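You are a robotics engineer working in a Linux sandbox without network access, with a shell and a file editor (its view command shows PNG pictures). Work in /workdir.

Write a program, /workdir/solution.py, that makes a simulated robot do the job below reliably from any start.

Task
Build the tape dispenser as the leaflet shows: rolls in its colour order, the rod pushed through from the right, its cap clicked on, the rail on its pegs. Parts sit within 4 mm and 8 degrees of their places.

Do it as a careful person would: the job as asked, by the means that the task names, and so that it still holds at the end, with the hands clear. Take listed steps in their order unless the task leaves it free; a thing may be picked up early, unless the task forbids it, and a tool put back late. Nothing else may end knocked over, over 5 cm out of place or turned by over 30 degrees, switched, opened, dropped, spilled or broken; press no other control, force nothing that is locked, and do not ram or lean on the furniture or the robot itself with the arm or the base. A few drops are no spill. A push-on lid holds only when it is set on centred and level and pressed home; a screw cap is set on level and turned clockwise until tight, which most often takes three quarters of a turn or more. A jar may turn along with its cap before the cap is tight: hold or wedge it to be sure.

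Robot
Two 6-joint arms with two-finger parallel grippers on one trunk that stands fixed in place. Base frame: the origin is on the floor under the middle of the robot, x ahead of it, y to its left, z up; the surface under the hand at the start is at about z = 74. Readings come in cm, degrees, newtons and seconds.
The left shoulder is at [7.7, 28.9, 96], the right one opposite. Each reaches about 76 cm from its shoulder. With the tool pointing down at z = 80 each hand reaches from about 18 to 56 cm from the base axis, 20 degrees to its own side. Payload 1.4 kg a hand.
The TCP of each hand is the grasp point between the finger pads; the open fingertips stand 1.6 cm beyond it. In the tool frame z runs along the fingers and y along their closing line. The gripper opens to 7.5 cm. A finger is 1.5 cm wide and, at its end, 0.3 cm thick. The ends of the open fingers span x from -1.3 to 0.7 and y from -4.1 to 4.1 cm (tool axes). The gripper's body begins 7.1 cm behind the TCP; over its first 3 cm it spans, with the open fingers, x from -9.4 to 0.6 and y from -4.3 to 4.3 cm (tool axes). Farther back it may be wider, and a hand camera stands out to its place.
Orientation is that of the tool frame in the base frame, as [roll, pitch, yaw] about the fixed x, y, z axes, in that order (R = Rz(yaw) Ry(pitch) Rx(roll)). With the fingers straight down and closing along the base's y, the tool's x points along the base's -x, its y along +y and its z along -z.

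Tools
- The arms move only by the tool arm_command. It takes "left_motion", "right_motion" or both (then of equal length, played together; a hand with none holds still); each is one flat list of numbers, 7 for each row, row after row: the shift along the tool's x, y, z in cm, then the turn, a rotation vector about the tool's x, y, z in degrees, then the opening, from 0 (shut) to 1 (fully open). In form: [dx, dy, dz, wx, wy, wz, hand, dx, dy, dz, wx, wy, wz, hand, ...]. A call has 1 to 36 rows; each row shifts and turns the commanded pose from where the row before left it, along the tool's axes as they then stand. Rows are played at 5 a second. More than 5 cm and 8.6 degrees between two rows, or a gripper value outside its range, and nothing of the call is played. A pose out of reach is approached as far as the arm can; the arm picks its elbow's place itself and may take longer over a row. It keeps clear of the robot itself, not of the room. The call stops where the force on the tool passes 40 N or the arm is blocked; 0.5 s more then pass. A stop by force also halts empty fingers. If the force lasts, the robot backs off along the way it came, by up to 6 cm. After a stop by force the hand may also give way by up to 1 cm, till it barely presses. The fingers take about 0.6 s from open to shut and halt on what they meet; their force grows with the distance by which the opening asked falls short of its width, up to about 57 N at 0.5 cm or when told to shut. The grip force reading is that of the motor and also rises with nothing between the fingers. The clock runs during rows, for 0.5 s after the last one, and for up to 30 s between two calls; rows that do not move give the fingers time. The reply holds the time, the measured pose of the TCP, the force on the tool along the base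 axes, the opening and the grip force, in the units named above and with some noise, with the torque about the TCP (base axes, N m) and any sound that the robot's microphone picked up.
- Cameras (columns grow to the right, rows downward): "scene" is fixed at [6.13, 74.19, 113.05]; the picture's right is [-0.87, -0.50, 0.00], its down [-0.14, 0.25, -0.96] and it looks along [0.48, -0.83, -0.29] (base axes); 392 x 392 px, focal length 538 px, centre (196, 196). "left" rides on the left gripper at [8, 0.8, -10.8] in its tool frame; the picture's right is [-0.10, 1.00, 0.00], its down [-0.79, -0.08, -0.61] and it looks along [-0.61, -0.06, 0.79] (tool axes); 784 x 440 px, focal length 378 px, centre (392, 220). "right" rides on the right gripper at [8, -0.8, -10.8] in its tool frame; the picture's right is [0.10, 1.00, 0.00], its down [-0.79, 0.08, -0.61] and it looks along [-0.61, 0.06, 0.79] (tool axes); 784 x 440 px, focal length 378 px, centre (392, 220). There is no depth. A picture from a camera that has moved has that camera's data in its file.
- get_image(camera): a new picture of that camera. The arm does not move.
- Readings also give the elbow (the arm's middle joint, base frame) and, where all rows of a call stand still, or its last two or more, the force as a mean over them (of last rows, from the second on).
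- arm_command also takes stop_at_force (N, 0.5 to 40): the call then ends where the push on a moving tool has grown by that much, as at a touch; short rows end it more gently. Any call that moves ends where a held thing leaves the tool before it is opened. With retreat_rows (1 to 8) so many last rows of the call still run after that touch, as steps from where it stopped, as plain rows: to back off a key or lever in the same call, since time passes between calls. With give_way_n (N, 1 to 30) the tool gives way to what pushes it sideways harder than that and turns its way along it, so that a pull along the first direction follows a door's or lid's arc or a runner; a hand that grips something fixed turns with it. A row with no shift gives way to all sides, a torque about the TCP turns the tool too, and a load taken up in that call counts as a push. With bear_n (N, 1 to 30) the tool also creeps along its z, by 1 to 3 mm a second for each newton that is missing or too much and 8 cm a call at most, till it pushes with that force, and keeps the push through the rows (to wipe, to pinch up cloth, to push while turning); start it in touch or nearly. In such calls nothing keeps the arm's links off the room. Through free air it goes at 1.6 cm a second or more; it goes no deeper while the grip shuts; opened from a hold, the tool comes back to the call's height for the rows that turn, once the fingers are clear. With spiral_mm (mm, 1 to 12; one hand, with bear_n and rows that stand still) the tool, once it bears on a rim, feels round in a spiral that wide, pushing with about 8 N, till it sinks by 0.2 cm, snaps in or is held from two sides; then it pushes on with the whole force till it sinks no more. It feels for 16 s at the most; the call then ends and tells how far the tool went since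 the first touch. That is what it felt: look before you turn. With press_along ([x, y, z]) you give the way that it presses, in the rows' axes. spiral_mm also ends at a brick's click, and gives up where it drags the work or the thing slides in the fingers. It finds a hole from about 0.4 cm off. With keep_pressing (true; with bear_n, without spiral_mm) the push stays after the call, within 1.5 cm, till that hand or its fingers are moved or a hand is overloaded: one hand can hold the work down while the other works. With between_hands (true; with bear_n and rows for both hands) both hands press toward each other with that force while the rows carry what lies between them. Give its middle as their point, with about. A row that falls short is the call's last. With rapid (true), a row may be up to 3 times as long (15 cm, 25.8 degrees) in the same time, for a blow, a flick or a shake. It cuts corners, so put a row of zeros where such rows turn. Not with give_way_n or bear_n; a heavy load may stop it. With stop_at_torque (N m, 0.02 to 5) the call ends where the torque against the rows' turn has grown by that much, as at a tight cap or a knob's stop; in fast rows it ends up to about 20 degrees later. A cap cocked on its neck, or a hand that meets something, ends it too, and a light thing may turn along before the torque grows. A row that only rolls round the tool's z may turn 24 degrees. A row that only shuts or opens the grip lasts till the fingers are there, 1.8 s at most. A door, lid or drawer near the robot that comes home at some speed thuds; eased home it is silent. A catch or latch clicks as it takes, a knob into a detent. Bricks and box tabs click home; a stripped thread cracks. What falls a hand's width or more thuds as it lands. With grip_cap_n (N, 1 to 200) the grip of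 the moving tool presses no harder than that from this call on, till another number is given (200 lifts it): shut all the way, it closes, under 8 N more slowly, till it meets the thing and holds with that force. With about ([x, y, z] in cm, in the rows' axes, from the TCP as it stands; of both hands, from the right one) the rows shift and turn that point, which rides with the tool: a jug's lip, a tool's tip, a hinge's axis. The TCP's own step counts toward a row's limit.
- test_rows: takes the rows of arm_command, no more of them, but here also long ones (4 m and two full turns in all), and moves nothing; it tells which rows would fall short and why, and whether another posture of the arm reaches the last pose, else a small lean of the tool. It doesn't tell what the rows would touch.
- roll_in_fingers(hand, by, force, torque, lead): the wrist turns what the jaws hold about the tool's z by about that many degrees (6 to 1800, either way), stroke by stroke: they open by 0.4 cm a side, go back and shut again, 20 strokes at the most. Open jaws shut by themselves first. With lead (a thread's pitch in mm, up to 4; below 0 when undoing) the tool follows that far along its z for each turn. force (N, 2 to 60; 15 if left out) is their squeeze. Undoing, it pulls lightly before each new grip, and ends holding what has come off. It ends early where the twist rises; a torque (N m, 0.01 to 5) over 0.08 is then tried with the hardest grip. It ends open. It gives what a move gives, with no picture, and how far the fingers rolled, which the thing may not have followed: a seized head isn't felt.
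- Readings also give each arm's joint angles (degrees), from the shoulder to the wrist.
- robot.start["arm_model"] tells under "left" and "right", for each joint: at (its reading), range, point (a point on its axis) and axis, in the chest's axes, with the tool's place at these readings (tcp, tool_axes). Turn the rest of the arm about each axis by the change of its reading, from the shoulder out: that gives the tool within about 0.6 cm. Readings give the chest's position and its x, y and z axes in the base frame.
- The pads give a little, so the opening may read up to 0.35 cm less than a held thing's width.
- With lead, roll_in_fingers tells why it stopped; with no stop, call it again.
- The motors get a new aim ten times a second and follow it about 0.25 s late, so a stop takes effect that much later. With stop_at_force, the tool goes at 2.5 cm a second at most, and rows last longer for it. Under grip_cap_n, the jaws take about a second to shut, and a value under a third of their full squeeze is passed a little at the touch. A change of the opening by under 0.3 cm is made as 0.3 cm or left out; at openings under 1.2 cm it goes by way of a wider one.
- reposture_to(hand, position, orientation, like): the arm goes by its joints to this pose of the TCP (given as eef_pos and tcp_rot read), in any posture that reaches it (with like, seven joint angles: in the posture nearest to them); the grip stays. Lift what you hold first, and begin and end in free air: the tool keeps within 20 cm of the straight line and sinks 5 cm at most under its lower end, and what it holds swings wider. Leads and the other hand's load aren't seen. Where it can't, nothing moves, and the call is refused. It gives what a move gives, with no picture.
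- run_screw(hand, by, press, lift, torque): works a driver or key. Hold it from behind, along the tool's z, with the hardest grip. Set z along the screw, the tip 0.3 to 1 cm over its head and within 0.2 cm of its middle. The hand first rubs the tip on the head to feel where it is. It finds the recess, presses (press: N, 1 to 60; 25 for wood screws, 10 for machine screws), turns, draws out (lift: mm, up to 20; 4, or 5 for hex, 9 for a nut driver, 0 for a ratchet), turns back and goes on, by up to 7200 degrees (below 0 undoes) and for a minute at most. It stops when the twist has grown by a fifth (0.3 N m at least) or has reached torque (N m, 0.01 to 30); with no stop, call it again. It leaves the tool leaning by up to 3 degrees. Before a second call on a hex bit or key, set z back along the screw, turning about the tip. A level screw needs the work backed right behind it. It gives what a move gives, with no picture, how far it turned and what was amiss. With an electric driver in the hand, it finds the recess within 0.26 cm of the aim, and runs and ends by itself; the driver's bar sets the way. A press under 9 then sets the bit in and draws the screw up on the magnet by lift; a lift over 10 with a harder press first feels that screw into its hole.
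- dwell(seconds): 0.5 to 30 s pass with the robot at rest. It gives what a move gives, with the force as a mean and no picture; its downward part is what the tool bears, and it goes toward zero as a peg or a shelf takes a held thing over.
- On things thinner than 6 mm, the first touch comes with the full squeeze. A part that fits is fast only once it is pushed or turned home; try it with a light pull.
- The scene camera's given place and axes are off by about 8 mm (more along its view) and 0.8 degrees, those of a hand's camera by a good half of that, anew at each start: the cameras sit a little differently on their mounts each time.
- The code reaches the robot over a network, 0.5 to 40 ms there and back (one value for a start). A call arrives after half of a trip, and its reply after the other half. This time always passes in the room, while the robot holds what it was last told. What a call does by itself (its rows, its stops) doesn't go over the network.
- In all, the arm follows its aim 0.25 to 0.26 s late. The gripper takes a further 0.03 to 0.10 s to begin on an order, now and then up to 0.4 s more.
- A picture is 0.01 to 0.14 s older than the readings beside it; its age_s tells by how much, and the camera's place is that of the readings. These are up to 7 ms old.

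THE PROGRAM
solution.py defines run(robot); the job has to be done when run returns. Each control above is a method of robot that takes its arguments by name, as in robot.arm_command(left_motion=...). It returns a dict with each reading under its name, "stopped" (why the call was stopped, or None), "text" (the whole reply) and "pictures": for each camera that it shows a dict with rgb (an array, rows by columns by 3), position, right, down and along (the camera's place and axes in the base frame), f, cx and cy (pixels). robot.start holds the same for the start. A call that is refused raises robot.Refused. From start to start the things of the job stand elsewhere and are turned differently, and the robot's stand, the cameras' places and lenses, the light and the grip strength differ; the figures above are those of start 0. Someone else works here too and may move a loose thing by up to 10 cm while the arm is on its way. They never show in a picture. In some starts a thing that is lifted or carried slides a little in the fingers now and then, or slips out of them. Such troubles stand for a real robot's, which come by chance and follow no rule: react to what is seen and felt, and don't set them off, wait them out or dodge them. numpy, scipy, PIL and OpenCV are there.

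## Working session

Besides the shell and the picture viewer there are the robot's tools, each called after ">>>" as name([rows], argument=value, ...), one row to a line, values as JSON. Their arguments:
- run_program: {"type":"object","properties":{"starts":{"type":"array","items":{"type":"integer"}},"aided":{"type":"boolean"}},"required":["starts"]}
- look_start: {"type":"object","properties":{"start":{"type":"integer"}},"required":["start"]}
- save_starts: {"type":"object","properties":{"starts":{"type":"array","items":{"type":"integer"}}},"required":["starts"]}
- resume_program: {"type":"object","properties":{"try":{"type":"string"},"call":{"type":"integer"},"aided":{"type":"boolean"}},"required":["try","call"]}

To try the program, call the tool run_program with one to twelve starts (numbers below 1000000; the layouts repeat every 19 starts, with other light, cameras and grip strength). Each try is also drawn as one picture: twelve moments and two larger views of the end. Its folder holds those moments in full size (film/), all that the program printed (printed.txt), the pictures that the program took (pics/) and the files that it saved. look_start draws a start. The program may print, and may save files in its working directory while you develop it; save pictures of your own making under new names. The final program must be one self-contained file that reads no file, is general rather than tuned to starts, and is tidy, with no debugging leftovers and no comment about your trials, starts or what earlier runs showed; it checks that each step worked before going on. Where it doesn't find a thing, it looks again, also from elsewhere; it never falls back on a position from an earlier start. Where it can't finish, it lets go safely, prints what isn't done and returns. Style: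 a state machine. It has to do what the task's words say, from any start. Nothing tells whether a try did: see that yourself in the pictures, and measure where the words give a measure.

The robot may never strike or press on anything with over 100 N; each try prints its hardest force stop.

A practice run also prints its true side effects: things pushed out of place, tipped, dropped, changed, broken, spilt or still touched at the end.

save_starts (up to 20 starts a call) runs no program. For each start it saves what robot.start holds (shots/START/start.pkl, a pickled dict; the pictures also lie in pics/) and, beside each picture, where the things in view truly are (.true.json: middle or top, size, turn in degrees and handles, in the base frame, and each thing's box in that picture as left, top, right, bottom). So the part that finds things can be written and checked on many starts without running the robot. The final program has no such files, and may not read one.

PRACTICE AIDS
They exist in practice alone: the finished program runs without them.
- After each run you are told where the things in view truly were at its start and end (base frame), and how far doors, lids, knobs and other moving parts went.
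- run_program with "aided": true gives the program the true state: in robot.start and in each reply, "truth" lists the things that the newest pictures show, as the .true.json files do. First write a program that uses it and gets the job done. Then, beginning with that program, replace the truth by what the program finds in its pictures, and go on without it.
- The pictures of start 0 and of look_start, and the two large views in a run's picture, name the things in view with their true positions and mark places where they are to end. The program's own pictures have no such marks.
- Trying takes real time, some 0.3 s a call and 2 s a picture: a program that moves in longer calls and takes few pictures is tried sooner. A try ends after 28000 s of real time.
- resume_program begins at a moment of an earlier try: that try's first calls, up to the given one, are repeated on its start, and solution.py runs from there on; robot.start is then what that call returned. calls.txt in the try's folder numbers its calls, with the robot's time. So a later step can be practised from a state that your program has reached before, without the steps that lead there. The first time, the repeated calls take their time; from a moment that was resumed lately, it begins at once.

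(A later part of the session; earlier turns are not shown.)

```bash
cd /workdir && diff -r src_bak15 src; diff -r src_bak17 src; cat xedge.py
```

```text
diff -r src_bak15/e_parts.py src/e_parts.py
51c51
< CARRIED = (0.3, 0.3, 0.3, 1.5, 0, 1.5)                       # the rod in the other hand
---
> CARRIED = (0.3, 0.3, 0.3, 1.5, 2, 1.5)                       # a part in the other hand
103c103,104
<                  (shift(z=5.7), HALF_TURN[::3], (0.5, 0.5, 0.5, 12, 3, 6))]
---
>                  (shift(z=5.7), HALF_TURN[::3], (0.5, 0.5, 0.5, 12, 3, 6)),
>                  (shift(z=2.8) @ spin(Y, 90), FULL_TURN[::3], (0.05, 0.4, 0.5, 6, 0.5, 5))]
115c116,117
<               (shift(z=DECK + 1.9), HALF_TURN, (0.4, 0.7, 0.5, 3, 2, 2))]
---
>               (shift(z=DECK + 1.9), HALF_TURN, (0.4, 0.7, 0.5, 3, 2, 2)),
>               (shift(z=1.3) @ spin(Y, 90), FULL_TURN, (0.4, 0.7, 0.5, 3, 3, 3))]
123c125
<     `laid` tells in which of its rests it is put on the bare mat.
---
>     `lies` tells in which of its rests it can be put on the bare mat.
126,127c128,129
<     def __init__(self, name, shape, rests, twins=(), guises=(), rack=None, laid=0):
<         self.name, self.shape, self.rests, self.laid = name, shape, rests, rests[laid]
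---
>     def __init__(self, name, shape, rests, twins=(), guises=(), rack=None, lies=(0,)):
>         self.name, self.shape, self.rests, self.lies = name, shape, rests, [rests[i][0] for i in lies]
130a133,136
> 
>     def laid(self):
>         """How it is put on the mat: as it lies now if that will do, or else in the first of its lies."""
>         return next((lie for lie in self.lies if abs(lie[2, :3] @ self.pose[2, :3]) > 0.7), self.lies[0])
diff -r src_bak15/h_scene.py src/h_scene.py
24c24
<         self.racks, self.leaflet, self.mixed = [], (BEHIND, shift()), False
---
>         self.racks, self.leaflet, self.mixed, self.failed = [], (BEHIND, shift()), False, []
27c27
<         self.rolls = [Part(colour + " roll", shape, ROLL_RESTS, rolled, rack=(2.4, 2.8, 1.3), laid=1)
---
>         self.rolls = [Part(colour + " roll", shape, ROLL_RESTS, rolled, rack=(2.4, 2.8, 1.3), lies=[1])
29c29
<         self.rod = Part("rod", ROD, ROD_RESTS, rack=(1.0, 8.0, 1.4), laid=1)
---
>         self.rod = Part("rod", ROD, ROD_RESTS, rack=(1.0, 8.0, 1.4), lies=[1])
31c31
<         self.dividers = [Part("divider", DIVIDER, DIVIDER_RESTS, [spin(Z, 180)], rack=(3.2, 0.9, 0.95), laid=2)
---
>         self.dividers = [Part("divider", DIVIDER, DIVIDER_RESTS, [spin(Z, 180)], rack=(3.2, 0.9, 0.95), lies=[1, 2])
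33c33
<         self.rail = Part("rail", RAIL, RAIL_RESTS, [spin(Z, 180)])
---
>         self.rail = Part("rail", RAIL, RAIL_RESTS, [spin(Z, 180)], lies=[0, 1])
168a169,171
>     def lies(self, part):
>         return part.seat is None and all(arm.load is not part for arm in self.arms)
> 
187a191,192
>         if self.rail.pose is not None and self.lies(self.rail) and abs(self.rail.pose[2, 2]) < 0.7:
>             self.find_blade(views)
203a209,221
>     def find_blade(self, views):
>         """Of the two edges of a fallen rail, the one with a bright strip along it is its top."""
>         def shine(pose):
>             points, values = apply(pose, box((0,), np.arange(-8, 8.5, 0.5), (1.55,))), [0]
>             for view in views:
>                 uv = view.project(points[~view.hidden(points, self.bodies([self.rail]) + RAIL.at(pose)[:1])])
>                 uv = uv[view.inside(uv)]
>                 values += list(view.likeness("steel", uv) - view.likeness("mat", uv))
>             note("blade", np.mean(values), len(values))  #dev
>             return np.mean(values)
> 
>         self.rail.pose = max(self.rail.pose, self.rail.pose @ spin(Y, 180), key=shine)
> 
222c240
<             others = self.bodies([self.base] * int(pose[2, 3] > DECK + 1.2), racks=False)
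---
>             others = self.bodies([self.base] * int(pose[2, 3] > DECK + 1.2), racks=part is self.rail)
diff -r src_bak15/i_hands.py src/i_hands.py
28a29,33
>     def distrust(self, tool):
>         """A cost for having failed to take a part from about this pose; a second failure rules it out."""
>         count = sum(max(1 - angle / 45, 0) for far, angle in (apart(tool, T) for T in self.failed) if far < 2)
>         return 0.7 * count if count < 1.8 else np.inf
> 
31c36,37
<         options = sorted(((self.effort(grasp, pose) + 4 * (1 - pose[2, 2]), pose) for pose in poses), key=first)
---
>         costs = (self.effort(grasp, pose) + 4 * (1 - pose[2, 2]) + self.distrust(pose @ grasp.tool) for pose in poses)
>         options = sorted(zip(costs, poses), key=first)
49c55
<             self.convey(part, self.handles(part), list(spots), 15)
---
>             self.convey(part, self.handles(part), list(spots), 40 if part is self.rail else 15)
67a74,76
>         def fallen(rest, grasps):
>             return [grasp._replace(tool=inverse(rest) @ grasp.tool) for grasp in grasps]
> 
73c82,83
<             return either_way(0, (0, 0, 0), 90, (-10, 10, 30), 1.4, 3.2)
---
>             return (either_way(0, (0, 0, 0), 90, (-10, 10, 30), 1.4, 3.2)
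>                     + fallen(spin(Y, 90), either_way(0, (0.2, 0, -0.35), 90, (-10, 10, 30), 2.9, 4.6)))
82,83c92,94
<         return [grasp._replace(tool=spin(X, -90) @ grasp.tool) for pitch in (0, -15, 15)
<                 for grasp in either_way(0, (0, 0, abs(pitch) / 100 - 0.13), 90, (pitch,), 5.6, 7.2)]
---
>         edges = [grasp for pitch in (0, -15, 15)
>                  for grasp in either_way(0, (0, 0, abs(pitch) / 100 - 0.13), 90, (pitch,), 5.6, 7.2)]
>         return fallen(spin(X, 90), edges) + either_way(0, (0, 0, 0.8), 0, (-40, 0, 50, 90), 0.5, 3.0)
93,95d103
<     def lies(self, part):
<         return part.seat is None and all(arm.load is not part for arm in self.arms)
< 
164c172
<         arm.load, arm.hold, arm.grasp = part, inverse(grasp.tool @ nudge(np.eye(4), miss)), grasp
---
>         arm.load, arm.hold, arm.grasp, arm.origin = part, inverse(grasp.tool @ nudge(np.eye(4), miss)), grasp, None
176c184,188
<         tool = self.seize(part, grasp, force)
---
>         try:
>             tool = self.seize(part, grasp, force)
>         except Trouble:
>             self.failed.append(part.pose @ grasp.tool)
>             raise
183c195
<         return -0.55 < arm.width - arm.grasp.width < 0.35
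---
>         return max(arm.grasp.width - 0.55, 0.1) < arm.width < arm.grasp.width + 0.35
190,191c202,203
<     def let_go(self, arm, rise, opening=None):
<         """Opens the fingers a little and draws the hand up."""
---
>     def let_go(self, arm, distance, opening=None, way=Z):
>         """Opens the fingers a little and draws the hand away."""
197c209
<         arm.line(shift(z=rise) @ arm.pose)
---
>         arm.line(shift(*distance * way) @ arm.pose)
276c288
<         rest = frame((part.laid[0] if rest is None else rest)[:3, :3])
---
>         rest = frame((part.laid() if rest is None else rest)[:3, :3])
309c321
<                 cramped = part.round and 6 - clearance(part.shape.at(pose), self.bodies([part]), 6)
---
>                 cramped = part is not self.base and 6 - clearance(part.shape.at(pose), self.bodies([part]), 6)
diff -r src_bak15/j_job.py src/j_job.py
347a348,370
>     def rail_grasp(self, arm, pitch, gap):
>         """A grasp by the rail's top, with the pads over its middle."""
>         tool = pinch((0, -(0.125 + 0.075 * pitch) * arm.side, 0.55), -90 * arm.side, pitch)
>         return Grasp(pitch / 30 + 3 - gap, arm, tool, 1.4, gap)
> 
>     def turn_rail(self):
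>         """One hand takes the fallen rail by an end and holds it upright in the air, where the other takes it over."""
>         grasps = [Grasp(0, arm, spin(Y, -90) @ pinch((0.2, 7 * arm.side, -0.35), yaw * arm.side, pitch), 2.9, 4.6)
>                   for arm in self.arms for yaw, pitch in ((90, -20), (90, 0), (-90, 20))]
>         grasp = self.choose(self.rail, grasps, [])
>         arm = grasp.arm
>         self.take(self.rail, grasp, 200, 3)
>         shown = shift(z=15) @ self.spot(38, -3 * arm.side, -40 * arm.side)
>         for roll in (90, 65, 40, 15):   # in one swing the free end would dip to the mat
>             posture = arm.joints(shown @ spin(Y, roll) @ grasp.tool)
>             if posture is not None or roll == 15:
>                 self.travel(arm, posture)
>         self.check_grip(arm)
>         self.rail.spread = CARRIED
>         self.seize(self.rail, self.rail_grasp(self.other(arm), 15, 3.4), 40)
>         self.let_go(arm, 3, way=-arm.pose[:3, 2])
>         self.park(arm)
> 
350,351c373
<         grasps = [Grasp(pitch / 30 + 3 - gap, arm, pinch((0, -y * arm.side, 0.55), -90 * arm.side, pitch), 1.4, gap)
<                   for arm in self.arms for pitch, y in ((5, 0.5), (15, 1.25)) for gap in (3.0, 2.1)]
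---
>         grasps = [self.rail_grasp(arm, pitch, gap) for arm in self.arms for pitch in (5, 15) for gap in (3.0, 2.1)]
482c504,507
<         return "set_rail" if self.rail.seat is None else None
---
>         if self.rail.seat is None:
>             lie = next((arm.hold for arm in self.arms if arm.load is self.rail), self.rail.pose)
>             return "set_rail" if abs(lie[2, 2]) > 0.7 else "turn_rail"
>         return None
diff -r src_bak17/i_hands.py src/i_hands.py
30,31c30,32
<         """A cost that grows each time that a hand has failed to take a part from about this pose."""
<         return sum(0.7 * max(1 - angle / 45, 0) for far, angle in (apart(tool, T) for T in self.failed) if far < 2)
---
>         """A cost for having failed to take a part from about this pose; a second failure rules it out."""
>         count = sum(max(1 - angle / 45, 0) for far, angle in (apart(tool, T) for T in self.failed) if far < 2)
>         return 0.7 * count if count < 1.8 else np.inf
320c321
<                 cramped = part.round and 6 - clearance(part.shape.at(pose), self.bodies([part]), 6)
---
>                 cramped = part is not self.base and 6 - clearance(part.shape.at(pose), self.bodies([part]), 6)
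def until(J,cond,state):
    nxt=Job.next_state
    J.next_state=lambda:None if cond() else nxt(J)
    J.run(state);del J.next_state
def on_edge(J,rng):
    """practice only: stands the next divider on its long edge"""
    p=min((d for d in J.dividers if d.seat is None),key=lambda d:d.pose[1,3])
    for _ in range(3):
        if abs(p.pose[2,0])>0.9: break
        spots=J.free_spots(p,range(26,46,3),range(8,36,3),range(0,360,30),2,DIVIDER_RESTS[-1][0])
        J.convey(p,J.handles(p),[(rng.uniform(0,1.5),s) for s in rng.permutation(spots)[:60]],30)
    note('EDGE',p.pose[:3,3],p.pose[2,:3],yaw_of(p.pose));p.pose=None
def experiment(J,state):
    rng=np.random.default_rng(3);n=lambda parts:sum(p.seat is not None for p in parts)
    for k in(5,6):
        try: on_edge(J,rng)
        except Trouble as t: note('XTROUBLE',t)
        until(J,lambda:n(J.dividers)>=k,'recover')
        if n(J.dividers)<k: return
    guide=J.guide
    def slip(arm,seats,speed):
        if len(seats)==2:
            del J.guide;guide(arm,seats[:1],speed);arm.grip(3.3);note('SLIP');arm.width=0;raise Trouble('slipped')
        return guide(arm,seats,speed)
    J.guide=slip
    until(J,lambda:n(J.rolls)>=2,'set_roll')
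```

```bash
cd /workdir && cat src/i_hands.py
```

```text
# ---------------------------------------------------------------- handling parts

Grasp = collections.namedtuple("Grasp", "cost arm tool width opening")


def pinch(point, yaw, pitch, roll=0.0):
    """The tool's pose with the middle between its fingertips at a point."""
    return shift(*point) @ spin(Y, -roll) @ tool_axes(yaw, pitch) @ shift(z=-1.6)


def first(option):
    return option[0]


class Hands(Scene):
    """Taking, carrying and setting down."""

    def effort(self, grasp, pose):
        """How awkward it is to hold a part at this pose, and a little over it."""
        tool = pose @ grasp.tool
        postures = [grasp.arm.joints(shift(z=z) @ tool) for z in (0, 4) if tool[2, 2] < -0.5]
        return sum(map(grasp.arm.strain, postures)) if postures and all(q is not None for q in postures) else np.inf

    def fits_round(self, grasp, pose):
        """Whether the open hand has room round a part that lies at this pose."""
        q = grasp.arm.joints(pose @ grasp.tool)
        return self.room(grasp.arm, q, grasp.opening, alone=True, enough=0.5) > 0.03

    def distrust(self, tool):
        """A cost for having failed to take a part from about this pose; a second failure rules it out."""
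        count = sum(max(1 - angle / 45, 0) for far, angle in (apart(tool, T) for T in self.failed) if far < 2)
        return 0.7 * count if count < 1.8 else np.inf

    def approaches(self, grasp, poses):
        """Those of the poses at which a hand can take a part like that, with their cost, the easiest first."""
        costs = (self.effort(grasp, pose) + 4 * (1 - pose[2, 2]) + self.distrust(pose @ grasp.tool) for pose in poses)
        options = sorted(zip(costs, poses), key=first)
        return ((cost, pose) for cost, pose in options if cost < np.inf and self.fits_round(grasp, pose))

    def choose(self, part, grasps, goals):
        """The easiest grasp that serves where the part lies and at all the goals; failing one, it is laid down anew."""
        for arm in self.arms:
            if arm.load is part:
                return arm.grasp
        grasps = [grasp._replace(cost=grasp.cost + sum(self.effort(grasp, goal) for goal in goals)) for grasp in grasps]
        grasps = [grasp for grasp in grasps if grasp.cost < np.inf]
        for _ in range(3 if grasps else 0):
            options = [(cost + grasp.cost, pose, grasp)
                       for grasp in grasps for cost, pose in self.approaches(grasp, part.alike())]
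            if options:
                _, part.pose, grasp = min(options, key=first)
                note("chose", part.name, grasp.arm.hand, _, grasp.cost)  #dev
                return grasp
            spots = itertools.islice(self.handy_spots(part, grasps), 200 if part.round else 30)
            self.convey(part, self.handles(part), list(spots), 40 if part is self.rail else 15)
        raise Trouble("no hand can take the %s as it lies" % part.name)

    def handy_spots(self, part, grasps):
        """Free spots, with their cost and the best first, at and round which one of the grasps can take the part."""
        spots = self.spots(part, range(27, 50, 2), range(-27, 40, 3), range(0, 360, 15))
        costs = [min(self.effort(grasp, spot) for grasp in grasps) + 0.02 * apart(spot, part.pose)[0] for spot in spots]
        for cost, spot in sorted(zip(costs, spots), key=first):
            about = [shift(*way) @ spot for way in box((-0.5, 0.5), (-0.5, 0.5), (0,))]
            if cost < np.inf and self.is_free(part, spot, 1.5) and all(
                    any(any(self.approaches(grasp, [pose])) for grasp in grasps) for pose in about):
                yield cost, spot

    def handles(self, part):
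        """All the grasps by which a loose part can be moved about or tipped over."""
        def either_way(cost, point, yaw, pitches, width, opening):
            return [Grasp(cost + abs(pitch) / 60, arm, pinch(point, yaw + turned, pitch), width, opening)
                    for arm in self.arms for turned in (0, 180) for pitch in pitches]

        def fallen(rest, grasps):
            return [grasp._replace(tool=inverse(rest) @ grasp.tool) for grasp in grasps]

        if part is self.base:
            across = [grasp for y in CRADLES[1:4]
                      for grasp in either_way(abs(y) / 3, (AXIS_X, y, DECK + 0.45), 90, (0, 20, 35), 4.94, 6.6)]
            return across + either_way(1.5, (-0.4, 0, DECK + 0.45), 0, (0, 20, 35), 2.5, 3.0)
        if part is self.rail:
            return (either_way(0, (0, 0, 0), 90, (-10, 10, 30), 1.4, 3.2)
                    + fallen(spin(Y, 90), either_way(0, (0.2, 0, -0.35), 90, (-10, 10, 30), 2.9, 4.6)))
        if part is self.rod:
            return either_way(0, (0, -3, -0.6), 90, (0, 20), 1.0, 3.0)
        if part is self.cap:
            return (either_way(0, (0, 0, -0.4), 90, (10,), 2.4, 4.0)
                    + either_way(0, (0, 0, 0), 90, (-40, 50, 90), 2.4, 4.0))
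        if part in self.rolls:
            return (either_way(0, (0, 0, 1.35), 0, (0, 20, 40), 2.5, 4.2)
                    + either_way(0, (0, 0, 0), 90, (-40, 50, 90), 4.4, 6.2))
        edges = [grasp for pitch in (0, -15, 15)
                 for grasp in either_way(0, (0, 0, abs(pitch) / 100 - 0.13), 90, (pitch,), 5.6, 7.2)]
        return fallen(spin(X, 90), edges) + either_way(0, (0, 0, 0.8), 0, (-40, 0, 50, 90), 0.5, 3.0)

    def slid(self, part, fit, views):
        """Whether a long part fits better farther along its length, which its sides do not tell."""
        rivals = (self.fit(part, fit.pose @ shift(y=steps * PITCH), ALONG, views) for steps in (-3, -2, -1, 1, 2, 3))
        long = part in (self.base, self.rod, self.rail) and self.lies(part)
        rivals = list(rivals) if long else []  #dev
        if long: note("slid", fit.evidence, *[rival.evidence for rival in rivals])  #dev
        return long and any(rival.evidence > fit.evidence + 10 for rival in rivals)

    def relocate(self, part, views, leeway=2.0):
        """Corrects the pose of a part that is within some leeway of where it was thought to be."""
        if part.seat is not None:
            self.track_base(views)
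        adrift = not any(view.fixed for view in views)
        fit = self.fit(part, part.pose, np.hypot(part.spread, ADRIFT if adrift else 0), views)
        note("relocate", part.name, difference(part.pose, fit.pose) * [1, 1, 1, 57, 57, 57], fit.support, fit.count)  #dev
        if fit.support < 0.5 and fit.count < 25:   # hidden, or all but
            return
        if fit.support < 0.5 or apart(part.pose, fit.pose)[0] > leeway + adrift or self.slid(part, fit, views):
            raise Trouble("the %s is not where it was" % part.name)
        if part is self.base:
            self.set_base(fit.pose)
        self.book(part, fit.pose)

    def track_base(self, views):
        """Follows the base and the lean of its dividers, as far as these pictures show them."""
        def fit_all(spread):
            base = self.fit(self.base, self.base.pose, spread, views)
            return [base] + [self.fit_seat(part, views, base.pose if base.sure else None) for part in dividers]

        def evidence(fits):
            return sum(fit.evidence for fit in fits)

        dividers = [part for part in self.dividers if part.seat is not None]
        fits = fit_all(STILL)
        if fits[0].support < 0.75:
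            moved = fit_all(self.base.spread)
            if moved[0].sure and evidence(moved) > evidence(fits) + 10:
                fits = moved
        note("track", difference(self.base.pose, fits[0].pose)[[0, 1, 5]] * [1, 1, 57], fits[0].support, fits[0].count)  #dev
        LOG[-1] += " " + " ".join("%.1f/%.2f" % (np.degrees(rotvec(f.pose[:3, :3])[0]), f.support) for f in fits[1:])  #dev
        if evidence(fits) < 0:
            raise Trouble("the base is not where it was")
        if fits[0].sure:
            self.set_base(fits[0].pose)
        for part, fit in zip(dividers, fits[1:]):
            if fit.sure:
                self.book(part, fit.pose)

    def seize(self, part, grasp, force):
        """Closes a hand on a part, from above and after a last look at it."""
        arm = grasp.arm
        top = max(highest(part.shape.at(part.pose)), 1.5)
        rise = shift(z=top + 1.5 - lowest(finger_solids(part.pose @ grasp.tool, 0)))
        for _ in range(3):
            self.travel(arm, arm.joints(rise @ part.pose @ grasp.tool), grasp.opening)
            self.relocate(part, [self.look(arm)], 0.7 if self.lies(part) else 2.5)
            if apart(arm.pose, rise @ part.pose @ grasp.tool)[0] < 2:
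                break
        return self.close_on(part, grasp, part.pose @ grasp.tool, rise, force)

    def close_on(self, part, grasp, tool, rise, force):
        arm = grasp.arm
        arm.arrive(rise @ tool)
        arm.line(tool, free=False)
        note("at grasp", difference(tool, arm.pose) * [1, 1, 1, 57, 57, 57])  #dev
        if arm.pose[2, 3] - tool[2, 3] > 0.45 or apart(tool, arm.pose)[0] > (0.5 if part.seat is None else 0.8):
            arm.line(rise @ tool)
            raise Trouble("the fingers did not get round the %s" % part.name)
        for _ in range(3):
            miss = difference(np.eye(4), inverse(tool) @ arm.pose) * [1, 0, 1, 0, 1, 0]
            arm.grip(0, force)
            if arm.width < grasp.width + 0.2:
                break
            note("too wide", arm.width)  #dev
            arm.grip(grasp.opening)   # the fingertips have closed on the rack
            arm.line(shift(z=0.2) @ arm.pose, free=False)
        arm.load, arm.hold, arm.grasp, arm.origin = part, inverse(grasp.tool @ nudge(np.eye(4), miss)), grasp, None
        note("gripped", arm.width, arm.reply[arm.hand + '_grip_force'], difference(tool, arm.pose) * [1, 1, 1, 57, 57, 57])  #dev
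        self.check_grip(arm)
        arm.lag.doubt(0.5)
        return tool

    def take(self, part, grasp, force, lift):
        arm = grasp.arm
        if arm.load is part:
            return
        if not self.other(arm).load:
            self.park(self.other(arm))
        try:
            tool = self.seize(part, grasp, force)
        except Trouble:
            self.failed.append(part.pose @ grasp.tool)
            raise
        arm.origin = part.pose
        arm.reach(shift(z=lift) @ tool, 0.5)
        note("lifted", arm.width, difference(shift(z=lift) @ tool, arm.pose) * [1, 1, 1, 57, 57, 57], arm.reply[arm.hand + "_wrist_force"])  #dev
        self.check_grip(arm)

    def holds(self, arm):
        return max(arm.grasp.width - 0.55, 0.1) < arm.width < arm.grasp.width + 0.35

    def check_grip(self, arm):
        self.book(arm.load, arm.pose @ arm.hold)
        if not self.holds(arm):
            raise Trouble("the %s is not in the fingers" % arm.load.name)

    def let_go(self, arm, distance, opening=None, way=Z):
        """Opens the fingers a little and draws the hand away."""
        self.book(arm.load, arm.pose @ arm.hold)
        arm.relax()
        arm.grip(opening or arm.grasp.opening)
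        arm.lag.doubt(0.5)
        arm.load = None
        arm.line(shift(*distance * way) @ arm.pose)

    def sight_load(self, arm, views):
        """Corrects how the load sits in the fingers."""
        axes = arm.hold[:3, :3].T ** 2
        spread = np.r_[axes @ (0.35, 0.12, 0.35), axes @ (2, 5, 2)]
        fit = self.fit(arm.load, arm.pose @ arm.hold, spread, views, inverse(arm.hold)[:3, 3])
        note("hold", difference(arm.pose @ arm.hold, fit.pose) * [1, 1, 1, 57, 57, 57], fit.support, fit.count)  #dev
        if fit.support < 0.5:
            raise Trouble("the %s does not show in the fingers" % arm.load.name)
        arm.hold, arm.load.pose = inverse(arm.pose) @ fit.pose, fit.pose

    def poise(self, arm, goal, points, tolerance, way=-1.5 * Z, watcher=None):
        """Brings the load by eye to a pose, asked for anew after each look, until these points of it are right.

        Later corrections go only half the way, so that the hand does not chase the scatter of its looks.
        """
        def miss(aim):
            return np.abs((apply(inverse(aim) @ arm.pose @ arm.hold, points) - points) / tolerance).max()

        for attempt in range(8):
            self.check_grip(arm)
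            views = [self.look(arm)] + ([self.look(watcher)] if watcher else [])
            self.sight_load(arm, views)
            self.track_base(views)
            note("poise", (apply(inverse(goal()) @ arm.pose @ arm.hold, points) - points).ravel())  #dev
            if attempt and miss(goal()) < 1.1 + 0.07 * attempt ** 2:
                return
            aim = nudge(goal(), difference(goal(), arm.load.pose) * (0.5 if attempt > 1 else 0))
            for _ in range(6):
                arm.arrive(aim @ inverse(arm.hold), way)
                note("  trim", miss(aim), 0)  #dev
                if miss(aim) < 0.9:
                    break
        raise Trouble("the %s cannot be held steady over its place" % arm.load.name)

    def guide(self, arm, seats, speed):
        """Leads the load through poses on the base, and tells by how much it misses the last."""
        poses = [arm.pose] + [self.base.pose @ seat @ inverse(arm.hold) for seat in seats]
        steps = [step for a, b in zip(poses, poses[1:]) for step in between(a, b, speed)]
        arm.follow(arm.through(poses[:1] + steps), free=False)
        miss = difference(self.base.pose @ seats[-1], arm.pose @ arm.hold)
        note("guided", miss * [1, 1, 1, 57, 57, 57])  #dev
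        return miss[:3]

    def fit_seat(self, part, views, base=None):
        """How a part sits near its place on the base."""
        expected = (self.base.pose if base is None else base) @ part.place
        if part in self.dividers:
            return self.fit(part, expected, LEAN, views, HINGE)
        return self.fit(part, expected, CRADLED if part in self.rolls else SEATED, views)

    def check_seat(self, part, views):
        """Looks whether a part sits in its place on the base, and books it as built in."""
        self.track_base(views)
        fit = self.fit_seat(part, views)
        far, angle = apart(self.base.pose @ part.place, fit.pose)
        note("seated", part.name, difference(self.base.pose @ part.place, fit.pose) * [1, 1, 1, 57, 57, 57], fit.support, fit.count)  #dev
        if fit.support < 0.5 or far > (0.6 if part in self.rolls else 0.45) or angle > 8:
            raise Trouble("the %s does not sit in its place" % part.name)
        part.pose, part.seat = fit.pose, inverse(self.base.pose) @ fit.pose

    def carriage(self, part, grasp, start, goal):
        """The lowest clear way of a part to a goal on the mat, as a list of its poses."""
        arm, way, up = grasp.arm, goal[:3, 3] - start[:3, 3], start[:3, :3] @ goal[2, :3]
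        tilt = unit(cross(up, Z)) * np.arccos(min(up[2], 1))
        short = wrap(yaw_of(goal @ inverse(frame(turn(tilt)) @ start)))
        for height, angle in itertools.product((2.2, 3.2, 4.8, 6.4, 9.2), (short, short - np.copysign(360, short))):
            count = int(max(np.linalg.norm(way) / 1.2, (abs(angle) + np.degrees(np.linalg.norm(tilt))) / 4)) + 4
            poses = [frame(turn(np.radians(s * angle) * Z) @ turn(s * tilt) @ start[:3, :3],
                           start[:3, 3] + s * way + height * Z) for s in np.linspace(0, 1, count)]
            path = [arm.joints(pose @ grasp.tool) for pose in poses]
            if all(q is not None for q in path) and np.abs(np.diff(path, axis=0)).max() < 15 and all(
                    self.room(arm, q, grasp.width, (part, inverse(grasp.tool)), True, 1.4) > 1.3 for q in path[::2]):
                return poses
        return None

    def spots(self, part, xs, ys, yaws, rest=None):
        """Poses in which a part lies on the mat; what can roll stays away from the rim."""
        rest = frame((part.laid() if rest is None else rest)[:3, :3])
        rest[2, 3] = -lowest(part.shape.at(rest))
        poses = [self.spot(x, y, yaw) @ rest for x, y, yaw in itertools.product(xs, ys, yaws)]
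        bounds = BOARD + 0.5 - 4 * part.round
        return [pose for pose in poses if (np.abs(apply(pose, part.shape.points)[:, :2]) < bounds).all()]

    def is_free(self, part, pose, gap):
        return clearance(part.shape.at(pose)[:2], self.bodies([part]) + [self.leaflet], gap) >= gap

    def free_spots(self, part, xs, ys, yaws, gap, rest=None):
        return [pose for pose in self.spots(part, xs, ys, yaws, rest) if self.is_free(part, pose, gap)]

    def put_down(self, arm):
        """Puts the load back where it was taken from, or else on a free spot."""
        part, grasp = arm.load, arm.grasp._replace(tool=inverse(arm.hold))
        spots = self.free_spots(part, range(26, 46, 4), range(-32, 33, 8), (yaw_of(part.pose),), 2)
        for pose in [arm.origin] * (arm.origin is not None) + spots:
            reached = self.effort(grasp, pose) < np.inf
            if reached and (pose is arm.origin or self.fits_round(grasp, shift(z=0.2) @ pose)):
                with contextlib.suppress(Trouble):
                    self.travel(arm, arm.joints(shift(z=4) @ pose @ grasp.tool))
                    arm.arrive(shift(z=2) @ pose @ grasp.tool)
                    arm.line(pose @ grasp.tool, free=False)
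                    return
        arm.line(shift(z=-self.height(arm, arm.q)) @ arm.pose, free=False, stop_at_force=20)

    def convey(self, part, grasps, goals, force):
        """Carries a part to the cheapest (cost, pose) goal, or to a stop from where another grasp gets there."""
        def stops():
            onward, lie = np.min([costs for costs, _ in ends], axis=0), min(itertools.chain(*starts), key=first)[1]
            xs = range(31 if part.round else 28, 46, 3)
            for pose in self.free_spots(part, xs, range(-30, 32, 4), range(0, 360, 30), 1.2, lie):
                there = efforts(pose)
                cramped = part is not self.base and 6 - clearance(part.shape.at(pose), self.bodies([part]), 6)
                yield there + (there + onward).min() + 0.03 * apart(pose, goals[0][1])[0] + cramped, pose

        def efforts(pose):
            return np.array([grasp.cost / 2 + self.effort(grasp, pose) for grasp in grasps])

        starts = [list(self.approaches(grasp, part.alike())) for grasp in grasps]
        ends = [(cost + efforts(pose), pose) for cost, pose in goals]
        for targets in (ends, stops()) if goals and any(starts) else ():
            options = [(before + cost + grasp.cost / 2 + part.round * apart(start, goal)[1] / 30, grasp, start, goal)
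                       for costs, goal in targets for cost, grasp, ways in zip(costs, grasps, starts) if cost < np.inf
                       for before, start in ways]
            roomy = (option for option in sorted(options, key=first)[:800] if self.fits_round(option[1], option[3]))
            for _, grasp, start, goal in itertools.islice(roomy, 25):
                poses = self.carriage(part, grasp, start, goal)
                if poses:
                    note("convey", part.name, grasp.arm.hand, _, grasp.cost, grasp.width, goal[:3, 3], yaw_of(goal), poses[0][2, 3])  #dev
                    part.pose = start
                    return self.carry(part, grasp, poses, goal, force)
        raise Trouble("there is no way to carry the %s" % part.name)

    def carry(self, part, grasp, poses, goal, force):
        """Carries a part in short stretches, so as to feel in time what it meets; then it is put back."""
        arm, unloaded = grasp.arm, grasp.arm.lag.at(0)
        try:
            self.take(part, grasp, force, poses[0][2, 3] - part.pose[2, 3])
            path = arm.through([pose @ grasp.tool for pose in poses])
            for stretch in np.array_split(path, len(path) // 7 + 1):
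                arm.follow(stretch)
                self.check_grip(arm)
            arm.reach(poses[-1] @ grasp.tool, 0.4)
        except Trouble:
            if arm.load and self.holds(arm):
                self.put_down(arm)
                self.let_go(arm, 4)
            raise
        arm.line(goal @ grasp.tool, free=False)
        arm.lag.bias = unloaded
        note("down", difference(goal @ grasp.tool, arm.pose) * [1, 1, 1, 57, 57, 57])  #dev
        self.let_go(arm, 4)
        _, _, part.spread = min(part.rests[::-1], key=lambda rest: np.linalg.norm(np.abs(rest[0][2]) - np.abs(goal[2])))
        part.pose = goal
        self.relocate(part, [self.look(arm)])
```

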